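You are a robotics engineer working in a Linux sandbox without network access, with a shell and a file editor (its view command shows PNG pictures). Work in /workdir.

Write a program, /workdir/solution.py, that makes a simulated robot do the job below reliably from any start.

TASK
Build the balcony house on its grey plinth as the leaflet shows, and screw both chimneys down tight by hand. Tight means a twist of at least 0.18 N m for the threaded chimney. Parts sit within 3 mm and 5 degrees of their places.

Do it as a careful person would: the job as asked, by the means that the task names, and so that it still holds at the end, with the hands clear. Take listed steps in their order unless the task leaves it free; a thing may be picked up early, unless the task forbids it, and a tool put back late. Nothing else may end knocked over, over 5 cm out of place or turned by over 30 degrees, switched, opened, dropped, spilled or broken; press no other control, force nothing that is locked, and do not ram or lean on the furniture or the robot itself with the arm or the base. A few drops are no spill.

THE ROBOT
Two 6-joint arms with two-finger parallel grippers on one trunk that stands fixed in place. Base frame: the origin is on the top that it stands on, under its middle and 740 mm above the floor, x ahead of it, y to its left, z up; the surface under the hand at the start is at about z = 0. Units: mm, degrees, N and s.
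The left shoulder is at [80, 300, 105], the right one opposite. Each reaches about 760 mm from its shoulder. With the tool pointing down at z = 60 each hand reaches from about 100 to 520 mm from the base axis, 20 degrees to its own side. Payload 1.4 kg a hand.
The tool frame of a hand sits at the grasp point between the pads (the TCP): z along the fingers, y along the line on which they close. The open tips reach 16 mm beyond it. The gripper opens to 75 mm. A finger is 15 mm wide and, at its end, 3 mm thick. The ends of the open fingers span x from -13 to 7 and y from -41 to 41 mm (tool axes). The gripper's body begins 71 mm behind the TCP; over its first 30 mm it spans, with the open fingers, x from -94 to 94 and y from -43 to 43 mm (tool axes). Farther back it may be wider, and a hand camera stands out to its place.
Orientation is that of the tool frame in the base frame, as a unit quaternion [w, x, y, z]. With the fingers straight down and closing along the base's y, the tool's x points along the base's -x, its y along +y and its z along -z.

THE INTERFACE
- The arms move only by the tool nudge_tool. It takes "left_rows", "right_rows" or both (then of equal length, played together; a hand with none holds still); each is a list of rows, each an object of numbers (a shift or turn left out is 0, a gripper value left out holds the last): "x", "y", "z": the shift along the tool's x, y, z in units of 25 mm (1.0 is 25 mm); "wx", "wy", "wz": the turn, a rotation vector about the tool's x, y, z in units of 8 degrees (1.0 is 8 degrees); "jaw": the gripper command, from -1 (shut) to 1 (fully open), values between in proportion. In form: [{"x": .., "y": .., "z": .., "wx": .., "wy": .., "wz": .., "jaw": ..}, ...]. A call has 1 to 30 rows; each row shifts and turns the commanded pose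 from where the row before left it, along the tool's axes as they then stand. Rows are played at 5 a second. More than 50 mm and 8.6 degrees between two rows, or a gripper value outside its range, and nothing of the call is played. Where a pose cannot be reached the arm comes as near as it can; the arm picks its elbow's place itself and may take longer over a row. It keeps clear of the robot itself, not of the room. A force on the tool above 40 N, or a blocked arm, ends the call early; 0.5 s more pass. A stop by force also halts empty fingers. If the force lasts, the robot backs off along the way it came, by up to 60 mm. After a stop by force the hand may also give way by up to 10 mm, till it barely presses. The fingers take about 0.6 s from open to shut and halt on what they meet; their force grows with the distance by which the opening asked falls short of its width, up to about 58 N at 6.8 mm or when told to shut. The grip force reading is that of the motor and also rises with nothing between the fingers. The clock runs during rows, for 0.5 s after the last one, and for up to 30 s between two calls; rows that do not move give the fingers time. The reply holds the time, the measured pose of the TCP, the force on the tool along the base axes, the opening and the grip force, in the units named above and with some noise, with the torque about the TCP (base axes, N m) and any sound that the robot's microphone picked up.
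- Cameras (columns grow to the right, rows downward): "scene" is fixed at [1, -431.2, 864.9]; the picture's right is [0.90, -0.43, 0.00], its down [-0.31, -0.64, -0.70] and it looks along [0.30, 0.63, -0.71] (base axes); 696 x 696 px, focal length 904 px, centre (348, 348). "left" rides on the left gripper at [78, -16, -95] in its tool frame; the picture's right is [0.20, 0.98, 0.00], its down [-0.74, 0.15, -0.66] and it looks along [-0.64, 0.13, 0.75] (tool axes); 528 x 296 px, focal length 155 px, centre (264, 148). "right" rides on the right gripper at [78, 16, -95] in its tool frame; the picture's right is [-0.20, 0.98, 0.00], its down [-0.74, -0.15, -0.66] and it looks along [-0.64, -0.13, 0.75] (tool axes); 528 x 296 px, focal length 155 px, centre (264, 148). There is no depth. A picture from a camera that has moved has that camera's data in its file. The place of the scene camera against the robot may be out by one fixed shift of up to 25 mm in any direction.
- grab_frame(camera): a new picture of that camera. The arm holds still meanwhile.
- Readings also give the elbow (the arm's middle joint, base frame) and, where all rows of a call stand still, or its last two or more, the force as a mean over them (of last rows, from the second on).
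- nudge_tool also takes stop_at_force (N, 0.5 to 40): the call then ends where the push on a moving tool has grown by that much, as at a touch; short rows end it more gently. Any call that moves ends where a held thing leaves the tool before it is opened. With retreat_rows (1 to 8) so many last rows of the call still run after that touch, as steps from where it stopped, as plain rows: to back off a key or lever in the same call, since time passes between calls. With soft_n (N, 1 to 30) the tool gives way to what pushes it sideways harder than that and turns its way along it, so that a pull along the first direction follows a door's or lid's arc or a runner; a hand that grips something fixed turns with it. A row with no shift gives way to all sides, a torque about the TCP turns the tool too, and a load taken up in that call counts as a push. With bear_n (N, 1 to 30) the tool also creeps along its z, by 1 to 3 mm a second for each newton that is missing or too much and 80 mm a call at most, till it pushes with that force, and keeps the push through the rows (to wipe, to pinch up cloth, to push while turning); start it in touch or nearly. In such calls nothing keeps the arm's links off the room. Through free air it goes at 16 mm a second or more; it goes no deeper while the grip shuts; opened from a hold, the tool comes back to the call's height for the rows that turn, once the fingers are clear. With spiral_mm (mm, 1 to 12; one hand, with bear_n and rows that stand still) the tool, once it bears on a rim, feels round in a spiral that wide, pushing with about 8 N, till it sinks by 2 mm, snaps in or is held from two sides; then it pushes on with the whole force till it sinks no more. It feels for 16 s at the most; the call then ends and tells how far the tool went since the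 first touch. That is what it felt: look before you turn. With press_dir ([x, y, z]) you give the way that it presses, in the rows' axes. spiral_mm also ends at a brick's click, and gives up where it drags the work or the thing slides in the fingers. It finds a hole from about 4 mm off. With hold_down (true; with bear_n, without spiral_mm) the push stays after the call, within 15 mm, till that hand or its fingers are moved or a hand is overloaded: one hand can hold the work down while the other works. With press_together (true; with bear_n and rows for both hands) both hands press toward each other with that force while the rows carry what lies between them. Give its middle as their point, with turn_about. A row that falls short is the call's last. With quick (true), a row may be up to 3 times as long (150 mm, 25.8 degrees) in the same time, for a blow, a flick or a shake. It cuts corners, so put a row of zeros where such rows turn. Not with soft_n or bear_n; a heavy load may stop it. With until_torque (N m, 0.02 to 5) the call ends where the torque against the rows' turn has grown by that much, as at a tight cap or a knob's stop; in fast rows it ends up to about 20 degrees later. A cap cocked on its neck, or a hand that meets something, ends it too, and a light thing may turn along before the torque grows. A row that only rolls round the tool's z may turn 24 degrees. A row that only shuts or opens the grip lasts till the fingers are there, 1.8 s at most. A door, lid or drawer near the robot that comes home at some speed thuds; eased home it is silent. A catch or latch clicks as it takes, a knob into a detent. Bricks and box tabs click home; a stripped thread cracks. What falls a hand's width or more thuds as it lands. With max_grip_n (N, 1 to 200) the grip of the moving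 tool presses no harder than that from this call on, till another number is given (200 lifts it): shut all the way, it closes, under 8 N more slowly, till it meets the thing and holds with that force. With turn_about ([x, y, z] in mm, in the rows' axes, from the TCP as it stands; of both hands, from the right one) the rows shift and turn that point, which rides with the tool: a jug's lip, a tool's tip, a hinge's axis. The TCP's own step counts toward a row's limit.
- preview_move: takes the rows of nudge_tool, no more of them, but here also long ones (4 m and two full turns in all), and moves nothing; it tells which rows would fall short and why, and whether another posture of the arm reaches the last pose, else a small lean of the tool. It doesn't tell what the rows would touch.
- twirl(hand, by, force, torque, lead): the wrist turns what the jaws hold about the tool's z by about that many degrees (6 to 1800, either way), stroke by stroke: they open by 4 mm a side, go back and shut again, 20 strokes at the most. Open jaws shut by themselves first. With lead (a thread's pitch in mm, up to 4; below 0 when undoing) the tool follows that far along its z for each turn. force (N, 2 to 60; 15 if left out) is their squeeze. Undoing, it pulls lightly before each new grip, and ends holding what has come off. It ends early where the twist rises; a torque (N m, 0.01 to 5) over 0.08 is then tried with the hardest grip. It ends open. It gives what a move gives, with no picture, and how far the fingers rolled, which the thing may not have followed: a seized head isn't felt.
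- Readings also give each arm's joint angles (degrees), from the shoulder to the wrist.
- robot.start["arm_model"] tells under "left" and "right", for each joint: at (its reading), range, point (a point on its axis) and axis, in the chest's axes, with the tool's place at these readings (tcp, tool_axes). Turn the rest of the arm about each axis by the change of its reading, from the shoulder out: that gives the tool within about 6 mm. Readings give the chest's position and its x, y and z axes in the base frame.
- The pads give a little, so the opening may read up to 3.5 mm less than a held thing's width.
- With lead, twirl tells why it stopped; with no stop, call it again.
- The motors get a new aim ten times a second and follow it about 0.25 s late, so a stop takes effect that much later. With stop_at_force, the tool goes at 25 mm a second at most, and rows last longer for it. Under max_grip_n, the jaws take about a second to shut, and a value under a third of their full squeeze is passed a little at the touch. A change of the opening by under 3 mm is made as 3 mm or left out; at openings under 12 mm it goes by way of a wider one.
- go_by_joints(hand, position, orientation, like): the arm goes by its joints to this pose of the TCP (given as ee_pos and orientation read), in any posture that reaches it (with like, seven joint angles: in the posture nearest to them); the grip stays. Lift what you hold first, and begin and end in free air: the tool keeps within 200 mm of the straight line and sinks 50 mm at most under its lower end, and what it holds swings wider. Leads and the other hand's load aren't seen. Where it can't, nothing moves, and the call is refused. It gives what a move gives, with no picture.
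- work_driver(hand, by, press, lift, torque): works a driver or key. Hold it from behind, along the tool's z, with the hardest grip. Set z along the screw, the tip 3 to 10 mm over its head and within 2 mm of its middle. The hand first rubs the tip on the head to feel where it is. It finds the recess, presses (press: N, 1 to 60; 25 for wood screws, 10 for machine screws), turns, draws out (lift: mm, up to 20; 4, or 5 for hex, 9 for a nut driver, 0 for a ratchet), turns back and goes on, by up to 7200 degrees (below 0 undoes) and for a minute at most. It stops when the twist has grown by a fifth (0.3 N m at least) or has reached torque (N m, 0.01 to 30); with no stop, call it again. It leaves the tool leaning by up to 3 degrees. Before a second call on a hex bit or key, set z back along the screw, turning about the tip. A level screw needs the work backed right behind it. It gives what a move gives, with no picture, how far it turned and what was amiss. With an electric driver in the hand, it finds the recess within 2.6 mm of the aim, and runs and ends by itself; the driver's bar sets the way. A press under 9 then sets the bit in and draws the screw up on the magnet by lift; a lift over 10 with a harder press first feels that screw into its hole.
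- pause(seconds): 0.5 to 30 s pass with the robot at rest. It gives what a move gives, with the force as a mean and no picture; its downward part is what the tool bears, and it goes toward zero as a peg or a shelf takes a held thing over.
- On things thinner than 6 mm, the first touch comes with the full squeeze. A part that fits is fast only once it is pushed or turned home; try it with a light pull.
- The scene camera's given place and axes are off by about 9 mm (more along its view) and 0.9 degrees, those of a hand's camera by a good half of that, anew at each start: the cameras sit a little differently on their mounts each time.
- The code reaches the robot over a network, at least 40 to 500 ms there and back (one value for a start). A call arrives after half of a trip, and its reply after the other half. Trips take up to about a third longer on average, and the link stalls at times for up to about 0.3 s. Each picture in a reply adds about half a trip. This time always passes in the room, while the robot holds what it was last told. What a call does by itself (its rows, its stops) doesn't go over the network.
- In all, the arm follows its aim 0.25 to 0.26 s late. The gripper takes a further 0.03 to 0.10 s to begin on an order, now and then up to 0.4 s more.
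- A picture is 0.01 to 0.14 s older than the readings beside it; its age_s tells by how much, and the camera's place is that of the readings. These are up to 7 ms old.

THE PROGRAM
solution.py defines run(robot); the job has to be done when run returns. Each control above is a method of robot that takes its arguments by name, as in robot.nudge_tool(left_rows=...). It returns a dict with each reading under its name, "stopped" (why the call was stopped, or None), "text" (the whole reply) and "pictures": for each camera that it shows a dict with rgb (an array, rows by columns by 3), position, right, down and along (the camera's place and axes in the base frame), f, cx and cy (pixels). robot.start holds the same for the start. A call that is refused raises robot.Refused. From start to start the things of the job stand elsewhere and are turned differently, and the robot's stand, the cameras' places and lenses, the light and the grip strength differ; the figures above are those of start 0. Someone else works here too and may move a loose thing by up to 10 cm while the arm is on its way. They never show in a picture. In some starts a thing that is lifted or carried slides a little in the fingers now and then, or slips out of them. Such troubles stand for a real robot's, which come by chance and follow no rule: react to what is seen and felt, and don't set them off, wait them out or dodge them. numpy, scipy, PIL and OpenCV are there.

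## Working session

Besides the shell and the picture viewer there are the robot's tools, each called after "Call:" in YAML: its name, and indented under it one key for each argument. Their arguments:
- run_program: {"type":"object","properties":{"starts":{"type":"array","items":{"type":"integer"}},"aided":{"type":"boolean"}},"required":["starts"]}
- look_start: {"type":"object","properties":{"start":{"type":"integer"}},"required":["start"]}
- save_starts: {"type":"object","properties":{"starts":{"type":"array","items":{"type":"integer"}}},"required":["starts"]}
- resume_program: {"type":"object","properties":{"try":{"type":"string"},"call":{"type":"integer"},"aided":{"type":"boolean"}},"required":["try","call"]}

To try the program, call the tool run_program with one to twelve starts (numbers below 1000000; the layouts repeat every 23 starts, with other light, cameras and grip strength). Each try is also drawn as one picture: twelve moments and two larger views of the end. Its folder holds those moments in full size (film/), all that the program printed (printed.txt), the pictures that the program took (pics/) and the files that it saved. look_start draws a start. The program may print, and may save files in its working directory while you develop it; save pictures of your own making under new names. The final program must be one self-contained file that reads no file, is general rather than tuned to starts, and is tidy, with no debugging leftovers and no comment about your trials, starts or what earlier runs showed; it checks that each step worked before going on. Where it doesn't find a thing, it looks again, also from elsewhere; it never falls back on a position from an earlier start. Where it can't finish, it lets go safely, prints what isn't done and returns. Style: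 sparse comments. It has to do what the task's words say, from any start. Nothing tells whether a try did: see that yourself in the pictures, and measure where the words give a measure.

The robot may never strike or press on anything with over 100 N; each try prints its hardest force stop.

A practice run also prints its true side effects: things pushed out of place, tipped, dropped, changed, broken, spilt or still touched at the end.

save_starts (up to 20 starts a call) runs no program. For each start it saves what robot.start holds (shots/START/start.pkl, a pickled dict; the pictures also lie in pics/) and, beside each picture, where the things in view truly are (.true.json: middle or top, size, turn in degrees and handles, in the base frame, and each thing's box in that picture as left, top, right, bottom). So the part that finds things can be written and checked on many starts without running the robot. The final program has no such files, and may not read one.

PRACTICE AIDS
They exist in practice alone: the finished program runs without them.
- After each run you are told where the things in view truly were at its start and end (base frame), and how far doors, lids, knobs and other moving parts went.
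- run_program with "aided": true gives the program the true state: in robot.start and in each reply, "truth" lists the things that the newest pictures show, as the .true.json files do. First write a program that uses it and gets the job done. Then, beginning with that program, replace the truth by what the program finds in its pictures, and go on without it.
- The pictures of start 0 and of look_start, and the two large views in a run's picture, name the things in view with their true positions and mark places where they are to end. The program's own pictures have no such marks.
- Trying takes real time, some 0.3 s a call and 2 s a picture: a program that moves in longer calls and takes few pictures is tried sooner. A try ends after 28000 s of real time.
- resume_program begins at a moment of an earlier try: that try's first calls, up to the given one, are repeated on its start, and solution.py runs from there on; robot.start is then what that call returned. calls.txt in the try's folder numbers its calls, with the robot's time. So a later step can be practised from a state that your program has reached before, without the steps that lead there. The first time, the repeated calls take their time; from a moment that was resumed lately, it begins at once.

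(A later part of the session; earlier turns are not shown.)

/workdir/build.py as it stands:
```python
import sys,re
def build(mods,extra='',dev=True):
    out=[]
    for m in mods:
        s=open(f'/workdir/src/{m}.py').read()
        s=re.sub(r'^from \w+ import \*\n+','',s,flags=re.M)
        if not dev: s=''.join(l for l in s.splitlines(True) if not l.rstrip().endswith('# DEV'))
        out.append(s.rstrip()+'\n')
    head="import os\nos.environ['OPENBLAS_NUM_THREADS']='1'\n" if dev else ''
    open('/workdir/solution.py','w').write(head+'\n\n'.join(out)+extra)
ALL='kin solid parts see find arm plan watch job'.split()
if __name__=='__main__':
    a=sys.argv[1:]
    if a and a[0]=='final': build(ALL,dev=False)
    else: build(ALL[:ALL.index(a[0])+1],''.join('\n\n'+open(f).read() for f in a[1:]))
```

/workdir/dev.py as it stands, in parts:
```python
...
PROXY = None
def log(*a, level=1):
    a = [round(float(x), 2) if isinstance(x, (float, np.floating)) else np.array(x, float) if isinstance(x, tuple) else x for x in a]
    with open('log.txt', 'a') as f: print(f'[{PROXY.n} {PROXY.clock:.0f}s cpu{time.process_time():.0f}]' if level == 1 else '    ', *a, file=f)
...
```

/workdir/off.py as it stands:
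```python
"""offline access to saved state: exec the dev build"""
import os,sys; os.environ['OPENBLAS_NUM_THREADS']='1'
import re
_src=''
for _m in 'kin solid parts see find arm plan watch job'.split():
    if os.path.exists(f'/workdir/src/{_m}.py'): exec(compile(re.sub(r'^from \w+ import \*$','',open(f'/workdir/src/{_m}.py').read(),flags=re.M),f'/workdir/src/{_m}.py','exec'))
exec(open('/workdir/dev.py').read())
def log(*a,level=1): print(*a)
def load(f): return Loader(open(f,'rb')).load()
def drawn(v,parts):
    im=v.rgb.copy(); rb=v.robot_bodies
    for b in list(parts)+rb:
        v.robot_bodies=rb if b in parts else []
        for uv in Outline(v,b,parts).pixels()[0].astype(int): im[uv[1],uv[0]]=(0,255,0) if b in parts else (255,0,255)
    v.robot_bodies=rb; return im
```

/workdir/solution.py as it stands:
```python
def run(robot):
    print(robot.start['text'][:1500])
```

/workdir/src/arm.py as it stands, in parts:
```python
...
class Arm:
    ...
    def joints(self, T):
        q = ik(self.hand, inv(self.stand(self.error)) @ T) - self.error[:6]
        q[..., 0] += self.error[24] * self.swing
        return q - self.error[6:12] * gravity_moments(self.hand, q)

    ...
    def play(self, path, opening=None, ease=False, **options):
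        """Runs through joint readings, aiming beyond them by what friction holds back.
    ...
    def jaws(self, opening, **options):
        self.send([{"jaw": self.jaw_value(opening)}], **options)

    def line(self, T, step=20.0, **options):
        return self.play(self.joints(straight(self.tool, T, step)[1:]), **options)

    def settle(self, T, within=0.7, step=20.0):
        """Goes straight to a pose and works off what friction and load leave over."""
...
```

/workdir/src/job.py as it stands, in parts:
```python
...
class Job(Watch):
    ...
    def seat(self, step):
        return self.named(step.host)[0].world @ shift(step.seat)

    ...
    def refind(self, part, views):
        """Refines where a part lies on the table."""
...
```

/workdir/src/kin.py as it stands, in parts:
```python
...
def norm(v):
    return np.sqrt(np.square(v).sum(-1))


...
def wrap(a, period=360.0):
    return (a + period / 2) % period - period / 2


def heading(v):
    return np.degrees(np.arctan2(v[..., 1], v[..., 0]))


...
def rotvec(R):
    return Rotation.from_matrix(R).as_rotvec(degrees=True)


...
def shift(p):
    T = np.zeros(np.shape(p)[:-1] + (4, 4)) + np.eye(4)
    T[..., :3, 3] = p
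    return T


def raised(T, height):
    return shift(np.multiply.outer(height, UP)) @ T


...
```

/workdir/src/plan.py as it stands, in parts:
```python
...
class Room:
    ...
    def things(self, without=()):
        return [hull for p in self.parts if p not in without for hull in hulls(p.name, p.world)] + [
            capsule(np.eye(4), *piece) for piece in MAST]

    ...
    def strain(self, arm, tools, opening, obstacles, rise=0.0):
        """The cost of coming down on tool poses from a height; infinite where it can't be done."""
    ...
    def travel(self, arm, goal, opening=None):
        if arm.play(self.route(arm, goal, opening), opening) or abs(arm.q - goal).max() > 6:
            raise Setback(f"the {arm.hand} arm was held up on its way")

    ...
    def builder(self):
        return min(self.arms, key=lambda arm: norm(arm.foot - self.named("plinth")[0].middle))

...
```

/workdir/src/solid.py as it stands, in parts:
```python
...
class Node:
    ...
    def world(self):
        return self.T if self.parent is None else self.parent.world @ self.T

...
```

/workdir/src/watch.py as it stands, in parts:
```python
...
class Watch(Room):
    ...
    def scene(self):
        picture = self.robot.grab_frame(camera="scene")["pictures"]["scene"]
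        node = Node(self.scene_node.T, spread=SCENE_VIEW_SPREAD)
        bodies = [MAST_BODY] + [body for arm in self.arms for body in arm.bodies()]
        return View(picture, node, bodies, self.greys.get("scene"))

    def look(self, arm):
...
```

```bash
cd /workdir
cat > t4.py <<'E'
exec(open('off.py').read())
for f in ('011_start0/ck_724',):
  job=load(f'runs/{f}.pkl'); arm=job.builder()
  for step in STEPS[-2:]:
    part=job.fitted[step]; seat=job.seat(step); out=heading(seat[:3,3]-arm.foot)
    print(step.seat, 'r',norm((seat[:3,3]-arm.foot)[:2]),'house yaw rel out', wrap(heading(seat[:,0])-out))
    yaws=np.arange(-105,106,15); print(yaws)
    for lean in (21,28,35,42,49,56,63,70):
        tools=shift(seat[:3,3]+22*UP)@rz(out+yaws)@ry(180-lean)@shift(-PAD*UP)
        print(lean, job.strain(arm,tools,36,job.things([part])).round(1))
E
timeout 100 python t4.py
```

```text
(-45, 28, 204.5) r 421.94745605974555 house yaw rel out -144.06189907608487
[-105  -90  -75  -60  -45  -30  -15    0   15   30   45   60   75   90  105]
21 [inf inf inf inf inf inf inf inf inf inf inf inf inf inf inf]
28 [inf inf inf inf inf 1.4 1.  1.  1.  1.4 inf inf inf inf inf]
35 [inf inf inf inf 1.1 0.8 0.8 0.8 0.8 0.9 1.1 inf inf inf inf]
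42 [inf inf inf 2.4 0.8 0.8 0.7 0.7 0.7 0.8 0.9 2.5 inf inf inf]
49 [inf inf inf 1.1 0.8 0.7 0.7 0.7 0.7 0.8 0.8 1.1 inf inf inf]
56 [inf inf inf 0.9 0.7 0.7 0.7 0.7 1.4 inf 0.9 0.9 inf inf inf]
63 [inf inf inf 0.8 0.8 0.7 0.7 2.8 inf inf inf 1.  inf inf inf]
70 [inf inf inf 1.  0.8 0.7 0.7 inf inf inf inf 2.1 inf inf inf]
(45, 28, 204.5) r 353.05313126759273 house yaw rel out -135.45735690711285
[-105  -90  -75  -60  -45  -30  -15    0   15   30   45   60   75   90  105]
21 [inf inf inf inf inf 1.5 1.2 1.2 1.2 1.5 inf inf inf inf inf]
28 [inf inf inf inf 1.2 1.  0.9 0.9 0.9 1.  1.2 inf inf inf inf]
35 [inf inf inf 1.9 0.9 0.8 0.8 0.8 0.8 0.8 0.9 1.9 inf inf inf]
42 [inf inf inf 1.3 0.8 0.8 0.7 0.7 0.7 0.8 0.8 1.3 inf inf inf]
49 [inf inf inf 1.1 0.8 0.7 0.7 0.7 0.7 0.7 0.8 1.1 inf inf inf]
56 [inf inf inf 0.9 0.7 0.7 0.7 0.7 0.7 0.7 0.8 0.9 inf inf inf]
63 [inf inf inf 0.9 0.8 0.7 0.7 0.7 0.7 0.7 0.8 0.9 inf inf inf]
70 [inf inf inf 1.  0.8 0.7 0.7 0.7 0.7 0.7 0.9 1.1 inf inf inf]
```

```bash
cd /workdir && cat > exp1.py <<'E'
def tr(job, part):
    t = PROXY.truth or []
    pl = [x for x in t if x['name'] == 'house plinth']; c = [x for x in t if x['name'] == 'threaded chimney']; ro = [x for x in t if x['name'] == 'tiled roof']
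    c = min(c, key=lambda t: norm(part.middle - t['centre'])) if c else {}
    return f"chim {c.get('centre')} {c.get('yaw')} pl {[ (p['centre'],p['yaw']) for p in pl]} roof {[p['yaw'] for p in ro]}"
def experiment(job):
    arm = job.builder()
    for step, until in zip(STEPS[-2:][::-1], (None, 0.25)):
        part = job.fitted[step]; seat = job.seat(step); out = heading(seat[:3, 3] - arm.foot)
        def tool(yaw, dz=0): return shift(seat[:3, 3] + (22 + dz) * UP) @ rz(out + yaw) @ ry(180 - 42) @ shift(-PAD * UP)
        first = 45 - (out + 45 - heading(part.world[:, 0])) % 45
        job.travel(arm, arm.joints(tool(first, 40)), 36)
        job.scene()
        if until is None: log([t for t in PROXY.truth if 'chimney' in t['name']])
        y0 = [x for x in PROXY.truth if x['name'] == 'house plinth'][0]['yaw']
        done = False
        for stroke in range(24):
            arm.settle(tool(first, 1), 1.0, 12)
            arm.jaws(0)
            log('stroke', stroke, first, arm.width, arm.torque, arm.force, tr(job, part))
            a = first
            while a > -44:
                b = max(a - 15, -45)
                stop = arm.play(arm.joints(np.array([tool(y, -3) for y in np.linspace(a, b, 4)[1:]])), **({'until_torque': until} if until else {}))
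                a = b
                log('   ', b, (arm.tool - tool(b, -3))[:3, 3], rotvec((arm.tool @ inv(tool(b)))[:3, :3]), arm.torque, arm.force, arm.width, tr(job, part))
                y = [x for x in PROXY.truth if x['name'] == 'house plinth'][0]['yaw']
                if stop or abs(wrap(y - y0)) > 2:
                    log(arm.reply['text']); done = True; break
            if done:
                r = job.robot.pause(seconds=1.0); log('pause', r[arm.hand + '_wrist_torque'], r[arm.hand + '_force'])
                arm.play([arm.q], ease=True)
            arm.jaws(36)
            if done: break
            first = 45
            arm.play(arm.joints(np.array([tool(y, 1) for y in np.linspace(-45, 45, 13)[1:]])))
        arm.line(raised(arm.tool, 45))
        job.refind(job.plinth, [job.look(arm), job.scene()])
Job.build = experiment
E
python build.py job dev.py exp1.py; echo "011_start0 724" > resume.txt
```

```text
(no output)
```

Call:
resume_program:
  try: "011_start0"
  call: 724
  aided: true

```text
start 0: the program ran to its end; ended at 1353 s after 388 calls; force stops 0; side effects: none; picture: runs/014_start0/film.png
truly, at the start (base frame, mm): house plinth middle [428.0, 203.0, 106.0], turned 176.0 degrees; ground storey middle [123.0, 483.0, 35.0], turned 105.0 degrees; balcony floor middle [238.0, 409.0, 9.0], turned -92.0 degrees; upper storey middle [452.0, 362.0, 36.0], turned -54.0 degrees; tiled roof middle [484.0, 558.0, 18.0], turned -113.0 degrees; house door middle [430.0, -5.0, 38.0], turned -90.0 degrees; balcony shutter middle [430.0, 53.0, 38.0], turned -90.0 degrees; balcony shutter middle [430.0, -63.0, 38.0], turned -90.0 degrees; baluster middle [303.0, 235.0, 20.0], turned -113.0 degrees; baluster middle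 [239.0, 127.0, 20.0], turned -104.0 degrees; baluster middle [501.0, 4.0, 20.0], turned 94.0 degrees; baluster middle [465.0, 81.0, 20.0], turned -96.0 degrees; handrail middle [160.0, 680.0, 6.0], turned -125.0 degrees; threaded chimney middle [216.0, 249.0, 15.0], turned 14.0 degrees; threaded chimney middle [298.0, 35.0, 15.0], turned -2.0 degrees; bus bumper middle [407.0, -286.0, 7.0], turned -90.0 degrees
truly, at the end (base frame, mm): house plinth middle [425.0, 178.0, 106.0], turned -168.0 degrees; ground storey middle [432.0, 151.0, 55.0], turned -167.0 degrees; balcony floor middle [426.0, 172.0, 99.0], turned -168.0 degrees; upper storey middle [431.0, 151.0, 133.0], turned -168.0 degrees; tiled roof middle [432.0, 151.0, 187.0], turned -167.0 degrees; baluster middle [366.0, 198.0, 118.0], turned 136.0 degrees; handrail middle [419.0, 209.0, 135.0], turned -169.0 degrees; threaded chimney middle [387.0, 141.0, 220.0], turned -91.0 degrees; threaded chimney middle [475.0, 161.0, 220.0], turned -39.0 degrees; leaflet middle [634.0, 157.0, 133.0], turned -90.0 degrees
```

```bash
cd /workdir; tr -s ' ' < runs/014_start0/log.txt | cut -c1-220 > /tmp/l; head -9 /tmp/l; grep -n stroke /tmp/l | cut -c1-190; grep -c . /tmp/l
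```

```text
[726 839s cpu1] [{'name': 'threaded chimney', 'centre': [384.0, 137.0, 224.0], 'size': [26.0, 26.0, 30.0], 'yaw': -49.0, 'tilt': 0, 'foot_top_z': [209.0, 239.0]}, {'name': 'threaded chimney', 'centre': [470.0, 165.0, 224
[730 844s cpu1] stroke 0 44.57 23.1 [-0.13 -0.02 0.02] [-0.2 0. -0.3] chim [384.0, 137.0, 224.0] -49.0 pl [([418.0, 178.0, 106.0], -163.0)] roof [-163.0]
[731 845s cpu1] 29.57 [0.27 0.04 2.41] [ 0.19 -0.72 0.21] [-0.1 0. 0.04] [ 0.7 -0.2 1.7] 23.1 chim [384.0, 137.0, 224.0] -64.0 pl [([418.0, 178.0, 106.0], -163.0)] roof [-163.0]
[732 846s cpu1] 14.57 [0.4 0.03 2.11] [-0.22 -0.28 -0.4 ] [0.19 0.03 0.04] [ 0.4 -2.1 1.5] 23.1 chim [384.0, 138.0, 224.0] -80.0 pl [([418.0, 178.0, 106.0], -163.0)] roof [-163.0]
[733 848s cpu1] -0.43 [ 0.13 -0.95 1.65] [-0.52 -0.26 -0.31] [ 0.03 -0.08 0.05] [ 0.5 0. -0.1] 23.1 chim [384.0, 138.0, 224.0] -94.0 pl [([418.0, 178.0, 106.0], -163.0)] roof [-163.0]
[734 849s cpu1] -15.43 [-0.05 -1.23 1.42] [-0.78 -0.31 -0.05] [-0.08 0.07 0.05] [-0.1 -0.4 0.1] 23.1 chim [384.0, 137.0, 224.0] -109.0 pl [([418.0, 178.0, 106.0], -163.0)] roof [-163.0]
[735 850s cpu1] -30.43 [-0.45 -1.72 1.4 ] [-0.68 -0.13 -0.43] [-0.12 -0.06 0.03] [-1.2 1. -0.2] 23.1 chim [384.0, 137.0, 224.0] -124.0 pl [([418.0, 178.0, 106.0], -163.0)] roof [-163.0]
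[736 851s cpu1] -45 [-0.52 -1.86 1.66] [-0.63 -0.1 0.09] [-0.06 -0.01 0.02] [-0.4 0.3 1.1] 23.1 chim [384.0, 137.0, 224.0] -138.0 pl [([418.0, 178.0, 106.0], -163.0)] roof [-163.0]
[740 858s cpu1] stroke 1 45 23.0 [ 0. 0. -0.02] [-0.6 0.2 0.8] chim [384.0, 137.0, 224.0] -138.0 pl [([418.0, 178.0, 106.0], -163.0)] roof [-163.0]
2:[730 844s cpu1] stroke 0 44.57 23.1 [-0.13 -0.02 0.02] [-0.2 0. -0.3] chim [384.0, 137.0, 224.0] -49.0 pl [([418.0, 178.0, 106.0], -163.0)] roof [-163.0]
9:[740 858s cpu1] stroke 1 45 23.0 [ 0. 0. -0.02] [-0.6 0.2 0.8] chim [384.0, 137.0, 224.0] -138.0 pl [([418.0, 178.0, 106.0], -163.0)] roof [-163.0]
16:[752 874s cpu1] stroke 2 45 22.9 [-0.12 0.05 0.05] [0.9 0.5 0.2] chim [384.0, 137.0, 223.0] 131.0 pl [([418.0, 178.0, 106.0], -163.0)] roof [-163.0]
23:[763 889s cpu1] stroke 3 45 23.0 [-0.25 -0.08 -0.05] [ 0.9 1.7 -0.3] chim [384.0, 137.0, 223.0] 40.0 pl [([418.0, 178.0, 106.0], -163.0)] roof [-163.0]
30:[774 904s cpu1] stroke 4 45 23.0 [-0.03 0.03 -0.03] [-0.4 -0.1 0.4] chim [384.0, 137.0, 223.0] -50.0 pl [([418.0, 178.0, 106.0], -163.0)] roof [-163.0]
37:[784 918s cpu1] stroke 5 45 23.0 [-0.06 -0.02 -0.04] [-0.3 0.8 0.1] chim [384.0, 137.0, 223.0] -140.0 pl [([418.0, 178.0, 106.0], -162.0)] roof [-163.0]
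44:[794 933s cpu1] stroke 6 45 23.0 [0.02 0.05 0.02] [-0.9 0.2 0.4] chim [384.0, 137.0, 222.0] 131.0 pl [([418.0, 177.0, 106.0], -162.0)] roof [-162.0]
51:[808 951s cpu1] stroke 7 45 23.0 [-0.06 0.07 0. ] [ 0.9 -0.9 -0.2] chim [384.0, 137.0, 222.0] 41.0 pl [([418.0, 177.0, 106.0], -162.0)] roof [-162.0]
58:[819 965s cpu2] stroke 8 45 22.9 [-0.04 -0.09 -0.03] [-1. 0.5 0.2] chim [384.0, 137.0, 222.0] -49.0 pl [([418.0, 177.0, 106.0], -162.0)] roof [-162.0]
65:[834 985s cpu2] stroke 9 45 22.9 [-0.15 -0.07 -0.01] [-0.7 0. 0.3] chim [384.0, 137.0, 222.0] -140.0 pl [([419.0, 177.0, 106.0], -162.0)] roof [-162.0]
72:[846 1000s cpu2] stroke 10 45 22.9 [-0.03 -0.03 0.07] [0. 0.3 0. ] chim [384.0, 137.0, 221.0] 131.0 pl [([419.0, 177.0, 106.0], -162.0)] roof [-162.0]
79:[857 1015s cpu2] stroke 11 45 22.9 [-0.07 0.02 -0.03] [0.8 1.1 0. ] chim [384.0, 137.0, 221.0] 41.0 pl [([419.0, 177.0, 106.0], -162.0)] roof [-162.0]
86:[868 1030s cpu2] stroke 12 45 22.9 [-0.05 0.07 0.05] [0. 0.6 0. ] chim [384.0, 137.0, 221.0] -50.0 pl [([419.0, 177.0, 106.0], -162.0)] roof [-162.0]
93:[878 1045s cpu2] stroke 13 45 22.8 [-0.01 -0.03 0. ] [-0.8 0.9 -0.8] chim [384.0, 137.0, 221.0] -140.0 pl [([419.0, 177.0, 106.0], -162.0)] roof [-162.0]
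100:[888 1060s cpu2] stroke 14 45 23.0 [0.14 0.13 0. ] [0.1 0.7 0.7] chim [384.0, 137.0, 220.0] 130.0 pl [([419.0, 177.0, 106.0], -162.0)] roof [-161.0]
107:[899 1075s cpu2] stroke 15 45 23.0 [ 0.01 0.14 -0.01] [ 0.9 -0.4 0.2] chim [384.0, 137.0, 220.0] 40.0 pl [([419.0, 177.0, 106.0], -162.0)] roof [-161.0]
114:[909 1089s cpu2] stroke 16 45 22.9 [0.07 0.05 0.04] [-0.4 0.9 -0.8] chim [384.0, 137.0, 220.0] -50.0 pl [([419.0, 177.0, 106.0], -162.0)] roof [-161.0]
140:[928 1109s cpu3] stroke 0 32.47 23.1 [ 0.05 0.01 -0.06] [ 1.4 -0.8 1. ] chim [474.0, 158.0, 224.0] -11.0 pl [([425.0, 177.0, 106.0], -168.0)] roof [-167.0]
147:[939 1124s cpu3] stroke 1 45 23.1 [ 0.11 -0.02 0.03] [-1.6 0. 0.4] chim [474.0, 159.0, 224.0] -84.0 pl [([425.0, 177.0, 106.0], -168.0)] roof [-167.0]
154:[951 1140s cpu3] stroke 2 45 23.0 [-0.01 -0.02 -0.01] [ 1.8 -0.1 -0.1] chim [474.0, 159.0, 223.0] -175.0 pl [([425.0, 177.0, 106.0], -168.0)] roof [-167.0]
161:[965 1157s cpu3] stroke 3 45 23.0 [ 0.14 -0.02 0. ] [ 0.6 -1.5 2.8] chim [474.0, 159.0, 223.0] 95.0 pl [([425.0, 177.0, 106.0], -168.0)] roof [-167.0]
168:[975 1171s cpu3] stroke 4 45 22.9 [ 0.03 -0.01 -0.02] [ 1. 0.9 -0.7] chim [475.0, 160.0, 223.0] 4.0 pl [([425.0, 178.0, 106.0], -168.0)] roof [-167.0]
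175:[985 1184s cpu3] stroke 5 45 23.0 [ 0.01 0.01 -0.03] [ 0.7 0.2 -0.7] chim [475.0, 160.0, 223.0] -86.0 pl [([425.0, 178.0, 106.0], -168.0)] roof [-167.0]
182:[995 1198s cpu3] stroke 6 45 22.9 [ 0. -0.02 0.03] [ 0. 0.5 -0.3] chim [475.0, 160.0, 222.0] -177.0 pl [([425.0, 178.0, 106.0], -168.0)] roof [-167.0]
189:[1005 1212s cpu3] stroke 7 45 22.9 [-0.07 -0.05 -0.03] [-1. 1.6 1. ] chim [475.0, 160.0, 222.0] 94.0 pl [([425.0, 178.0, 106.0], -168.0)] roof [-167.0]
196:[1016 1227s cpu4] stroke 8 45 22.9 [-0.03 0.1 -0.08] [ 0.2 0.6 -0.7] chim [475.0, 160.0, 222.0] 3.0 pl [([425.0, 178.0, 106.0], -168.0)] roof [-167.0]
203:[1026 1241s cpu4] stroke 9 45 22.9 [-0.04 0.06 -0.02] [0.5 1.6 0.4] chim [475.0, 160.0, 222.0] -87.0 pl [([425.0, 178.0, 106.0], -168.0)] roof [-167.0]
210:[1036 1255s cpu4] stroke 10 45 22.9 [ 0. 0.07 -0.02] [0.3 0.6 0.5] chim [475.0, 160.0, 221.0] -177.0 pl [([425.0, 178.0, 106.0], -168.0)] roof [-167.0]
217:[1046 1268s cpu4] stroke 11 45 22.9 [-0.22 -0.06 -0.04] [-1.7 0.8 -0.3] chim [475.0, 160.0, 221.0] 94.0 pl [([425.0, 178.0, 106.0], -168.0)] roof [-167.0]
224:[1057 1283s cpu4] stroke 12 45 22.9 [ 0.01 -0.17 -0.01] [-1.7 -0.5 -0.3] chim [475.0, 160.0, 221.0] 4.0 pl [([425.0, 178.0, 106.0], -168.0)] roof [-167.0]
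231:[1069 1299s cpu4] stroke 13 45 22.9 [-0.07 0. -0.03] [-0.5 0.5 -0.8] chim [475.0, 160.0, 221.0] -86.0 pl [([425.0, 178.0, 106.0], -168.0)] roof [-167.0]
238:[1082 1316s cpu4] stroke 14 45 23.0 [ 0.03 0.06 -0.03] [ 0.9 -0.5 0.8] chim [475.0, 160.0, 220.0] -177.0 pl [([425.0, 178.0, 106.0], -168.0)] roof [-167.0]
245:[1092 1329s cpu4] stroke 15 45 22.9 [-0.14 -0.05 0.02] [-0.8 0.9 -0.9] chim [475.0, 160.0, 220.0] 94.0 pl [([425.0, 178.0, 106.0], -168.0)] roof [-167.0]
252:[1102 1343s cpu4] stroke 16 45 22.9 [-0.03 -0.05 -0.03] [-1.7 1.5 -0.4] chim [475.0, 161.0, 220.0] 4.0 pl [([425.0, 178.0, 106.0], -168.0)] roof [-167.0]
280
```

```bash
cd /workdir && sed -n '107,122p;245,266p' /tmp/l; grep -n -i 'stop\|torque\|heard' /tmp/l | tail; tail -16 /tmp/l | grep -v '^right\|^chest'; grep -v stroke /tmp/l | grep chim | awk -F'[][]' '{print $8}' | awk '{printf "%s ", $3}'
```

```text
[899 1075s cpu2] stroke 15 45 23.0 [ 0.01 0.14 -0.01] [ 0.9 -0.4 0.2] chim [384.0, 137.0, 220.0] 40.0 pl [([419.0, 177.0, 106.0], -162.0)] roof [-161.0]
[900 1076s cpu2] 30 [ 0.16 -0.86 2.09] [ 0.43 -0.46 0.13] [ 0.08 -0.12 0.05] [ 0.2 -1.9 -0.3] 23.0 chim [384.0, 137.0, 220.0] 25.0 pl [([419.0, 177.0, 106.0], -162.0)] roof [-161.0]
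[901 1077s cpu2] 15 [-0.04 -0.5 1.72] [-0.27 -0.64 -0.72] [0.15 0.12 0.02] [ 0.3 -0.4 3.3] 23.0 chim [384.0, 137.0, 220.0] 9.0 pl [([419.0, 177.0, 106.0], -162.0)] roof [-161.0]
[902 1079s cpu2] 0 [-0.28 -1.07 1.8 ] [-0.49 -0.66 0.41] [0.04 0.14 0.04] [1.7 0. 1.2] 23.0 chim [384.0, 137.0, 220.0] -4.0 pl [([419.0, 177.0, 106.0], -162.0)] roof [-161.0]
[903 1080s cpu2] -15 [-0.27 -1.19 1.27] [-0.94 -0.75 -0.13] [0.08 0.11 0.08] [ 1.2 -1.2 0.2] 23.0 chim [384.0, 137.0, 220.0] -20.0 pl [([419.0, 177.0, 106.0], -162.0)] roof [-161.0]
[904 1081s cpu2] -30 [-0.11 -1.39 1.22] [-0.67 -0.1 -0.05] [ 0.1 -0.04 0.16] [-1.8 -0.3 0.2] 22.9 chim [384.0, 137.0, 220.0] -35.0 pl [([419.0, 177.0, 106.0], -162.0)] roof [-161.0]
[905 1083s cpu2] -45 [-0.01 -1.08 1.27] [-0.45 0.35 -0.41] [ 0. -0.23 0.24] [-1.9 -1.2 0.1] 22.9 chim [384.0, 137.0, 220.0] -50.0 pl [([419.0, 177.0, 106.0], -162.0)] roof [-161.0]
[909 1089s cpu2] stroke 16 45 22.9 [0.07 0.05 0.04] [-0.4 0.9 -0.8] chim [384.0, 137.0, 220.0] -50.0 pl [([419.0, 177.0, 106.0], -162.0)] roof [-161.0]
[910 1090s cpu2] 30 [-0.39 -1.14 2.9 ] [ 0.21 -0.74 1.5 ] [0.07 0.1 0.37] [-0.4 -1.2 3. ] 22.9 chim [384.0, 137.0, 220.0] -63.0 pl [([419.0, 177.0, 106.0], -162.0)] roof [-161.0]
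[911 1091s cpu2] 15 [-0.28 -1.27 2.33] [-0.71 -0.05 0.71] [ 0.03 -0.05 0.46] [-1.4 -1.6 4.2] 23.0 chim [384.0, 137.0, 220.0] -77.0 pl [([419.0, 177.0, 106.0], -162.0)] roof [-161.0]
[912 1093s cpu2] 0 [1.13 0.94 2.19] [-0.78 0.08 0.9 ] [-0.14 0.16 0.43] [ 1.1 0.5 -0.1] 23.0 chim [386.0, 140.0, 220.0] -92.0 pl [([425.0, 177.0, 106.0], -168.0)] roof [-167.0]
[912 1093s cpu2] clock: 1092.6
left_ee_pos: [382.1, 138.7, 242.9]
left_orientation: [0.376, 0.203, 0.9, -0.087]
left_force: [1.1, 0.5, -0.1]
left_wrist_torque: [-0.14, 0.16, 0.43]
[1092 1329s cpu4] stroke 15 45 22.9 [-0.14 -0.05 0.02] [-0.8 0.9 -0.9] chim [475.0, 160.0, 220.0] 94.0 pl [([425.0, 178.0, 106.0], -168.0)] roof [-167.0]
[1093 1330s cpu4] 30 [-0.23 -0.78 3.19] [ 0.18 -0.23 0.41] [-0.13 0.12 0.02] [0.2 0.7 2.4] 22.9 chim [475.0, 160.0, 220.0] 79.0 pl [([425.0, 178.0, 106.0], -168.0)] roof [-167.0]
[1094 1332s cpu4] 15 [-0.46 -0.39 2.56] [-0.08 -0.63 -0.07] [-0.05 -0.05 0.03] [ 0. -0.1 4.2] 22.9 chim [475.0, 160.0, 220.0] 64.0 pl [([425.0, 178.0, 106.0], -168.0)] roof [-167.0]
[1095 1333s cpu4] 0 [-0.28 -0.05 2.45] [-0.07 -0.34 -0.23] [-0.04 0.1 -0.04] [-0.1 -0.2 3.6] 22.9 chim [475.0, 160.0, 220.0] 49.0 pl [([425.0, 178.0, 106.0], -168.0)] roof [-167.0]
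[1096 1334s cpu4] -15 [-0.2 0.07 2.14] [-0.28 -0.31 0.17] [-0.02 0.18 0.01] [-0.9 0.6 0.3] 22.9 chim [475.0, 160.0, 220.0] 34.0 pl [([425.0, 178.0, 106.0], -168.0)] roof [-167.0]
[1097 1336s cpu4] -30 [0.47 0.29 2.12] [-0.21 -0.32 0.03] [-0.01 0.16 0.06] [-1. 1. 0.] 22.9 chim [475.0, 160.0, 220.0] 19.0 pl [([425.0, 178.0, 106.0], -168.0)] roof [-167.0]
[1098 1337s cpu4] -45 [ 0.82 -0.16 2.23] [-0.24 -0.35 0.3 ] [-0.04 0.18 0.06] [-0.8 0.8 0.6] 22.9 chim [475.0, 160.0, 220.0] 4.0 pl [([425.0, 178.0, 106.0], -168.0)] roof [-167.0]
[1102 1343s cpu4] stroke 16 45 22.9 [-0.03 -0.05 -0.03] [-1.7 1.5 -0.4] chim [475.0, 161.0, 220.0] 4.0 pl [([425.0, 178.0, 106.0], -168.0)] roof [-167.0]
[1103 1344s cpu4] 30 [ 0.11 -0.97 3.37] [ 0.2 -0.49 1.13] [-0.22 -0.07 0.07] [-1.3 0.8 2.4] 22.9 chim [475.0, 161.0, 220.0] -10.0 pl [([425.0, 178.0, 106.0], -168.0)] roof [-167.0]
[1104 1346s cpu4] 15 [-0.45 -0.39 2.82] [-0.12 -0.78 0.03] [ 0.14 -0.12 0.27] [-0.6 -0.6 4.5] 22.9 chim [475.0, 161.0, 220.0] -26.0 pl [([425.0, 178.0, 106.0], -168.0)] roof [-167.0]
[1105 1348s cpu4] STOPPED stopped in row 3 (left hand): the torque grew by the amount asked; the commanded pose is now the measured one
[1105 1348s cpu4] 0 [-0.53 -1.2 2.95] [-0.48 -0.35 2.07] [-0.02 0.07 -0.14] [0.2 0.4 0.7] 22.9 chim [475.0, 161.0, 220.0] -39.0 pl [([425.0, 178.0, 106.0], -168.0)] roof [-167.0]
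[1105 1348s cpu4] clock: 1347.5
left_ee_pos: [468.6, 160.0, 243.1]
left_orientation: [0.384, 0.129, 0.913, -0.053]
left_force: [0.2, 0.4, 0.7]
left_wrist_torque: [-0.02, 0.07, -0.14]
left_gripper_width: 22.9
left_grip_force: 57.9
left_joint angles: [19.7, 6.7, 0.0, 79.6, 48.2, 92.7, 2.4]
left_elbow: [108.1, 283.1, 367.1]
right_ee_pos: [169.8, -577.9, 293.2]
122:left_wrist_torque: [-0.14, 0.16, 0.43]
130:right_wrist_torque: [0.0, -0.02, 0.01]
255:[1105 1348s cpu4] STOPPED stopped in row 3 (left hand): the torque grew by the amount asked; the commanded pose is now the measured one
261:left_wrist_torque: [-0.02, 0.07, -0.14]
269:right_wrist_torque: [0.03, 0.01, 0.01]
277:stopped in row 3 (left hand): the torque grew by the amount asked; the commanded pose is now the measured one
left_elbow: [108.1, 283.1, 367.1]
left joints allow a turn about the tool's z of: [120.0, -120.0]
stopped in row 3 (left hand): the torque grew by the amount asked; the commanded pose is now the measured one
[1106 1349s cpu4] pause [0.03, -0.04, -0.02] [1.0, -0.2, 0.5]
 still moving [0.62 0.15]
[1112 1352s cpu5] refind plinth [-1.42 -0.32 0.1 0.14 -0.03 -0.75] 0.71 [ 0.71 0.93 122.04]
-49.0, 0.04 0.04 0.05 0.05 0.03 0.02 0.03 0.03 0.05 0.01 0.04 0.02 0.06 0.04 0.08 0.04 0.06 0.05 0.05 0.01 0.08 0.06 -0.01 0.04 0.02 0.02 0.04 0.03 0.04 0.05 0.06 0.03 0.03 0.06 0.03 0.07 0.03 0.05 0.05 0.03 0. 0.04 0.01 0.01 0.01 0.03 -0.01 0.04 0.05 -0.03 0.03 0.03 0.06 0.03 0.01 0.03 0.01 0.03 0.03 0.04 0.03 0.02 0.02 0.04 0.04 0.04 0.03 0.01 0.04 0.07 0.04 0.04 0.03 0.05 0.05 0.05 0.02 0.05 0.08 0.04 0. 0.06 0.05 0.01 0.07 0.09 -0.01 0.04 0.04 0.03 0.05 0.02 0.04 0.08 0.16 0.24 0.37 0.46 0.43 0.05 0.07 0.05 0. 0.05 0.02 0.07 0.07 0.05 -0.02 0.03 0.07 0.06 0.05 0.06 0.05 0. 0.07 0. 0.03 0. 0.04 0.08 0.04 0.06 0.05 0.03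 0.09 0.01 0. 0.02 0.02 0.03 0.04 0.03 0.01 0. 0.05 0.05 0.04 0.04 0.04 0.05 0.02 0.05 0.04 0.03 0.06 0.02 0.03 0.05 0.04 0.03 0.04 -0.01 0.06 -0.03 0.02 0.04 0.01 0.05 0.02 0.01 0.05 0.05 0.05 0.03 0.06 0.05 0.06 0.05 0.06 0.04 0.04 0.07 0.04 0.03 0.05 0.04 0. 0.05 0.01 0.06 0.06 0. 0.02 -0.03 0.03 0.04 0.02 0.02 0.03 -0.04 0.01 0.06 0.06 0.07 0.27 -0.14 
```

```bash
cd /workdir && ls runs/011_start0/s_01[89]* runs/011_start0/s_02[0]*; python -c "
import cv2,numpy as np
a=[cv2.imread('runs/011_start0/'+f) for f in ('s_0186_holddoor.jpg','s_0191_holddoor.jpg')]
cv2.imwrite('v/a.png',np.vstack([x[:,:1040] for x in a]))"
```

```text
runs/011_start0/s_0183_holddoor.jpg
runs/011_start0/s_0186_holddoor.jpg
runs/011_start0/s_0191_holddoor.jpg
runs/011_start0/s_0207_holddoor.jpg
```

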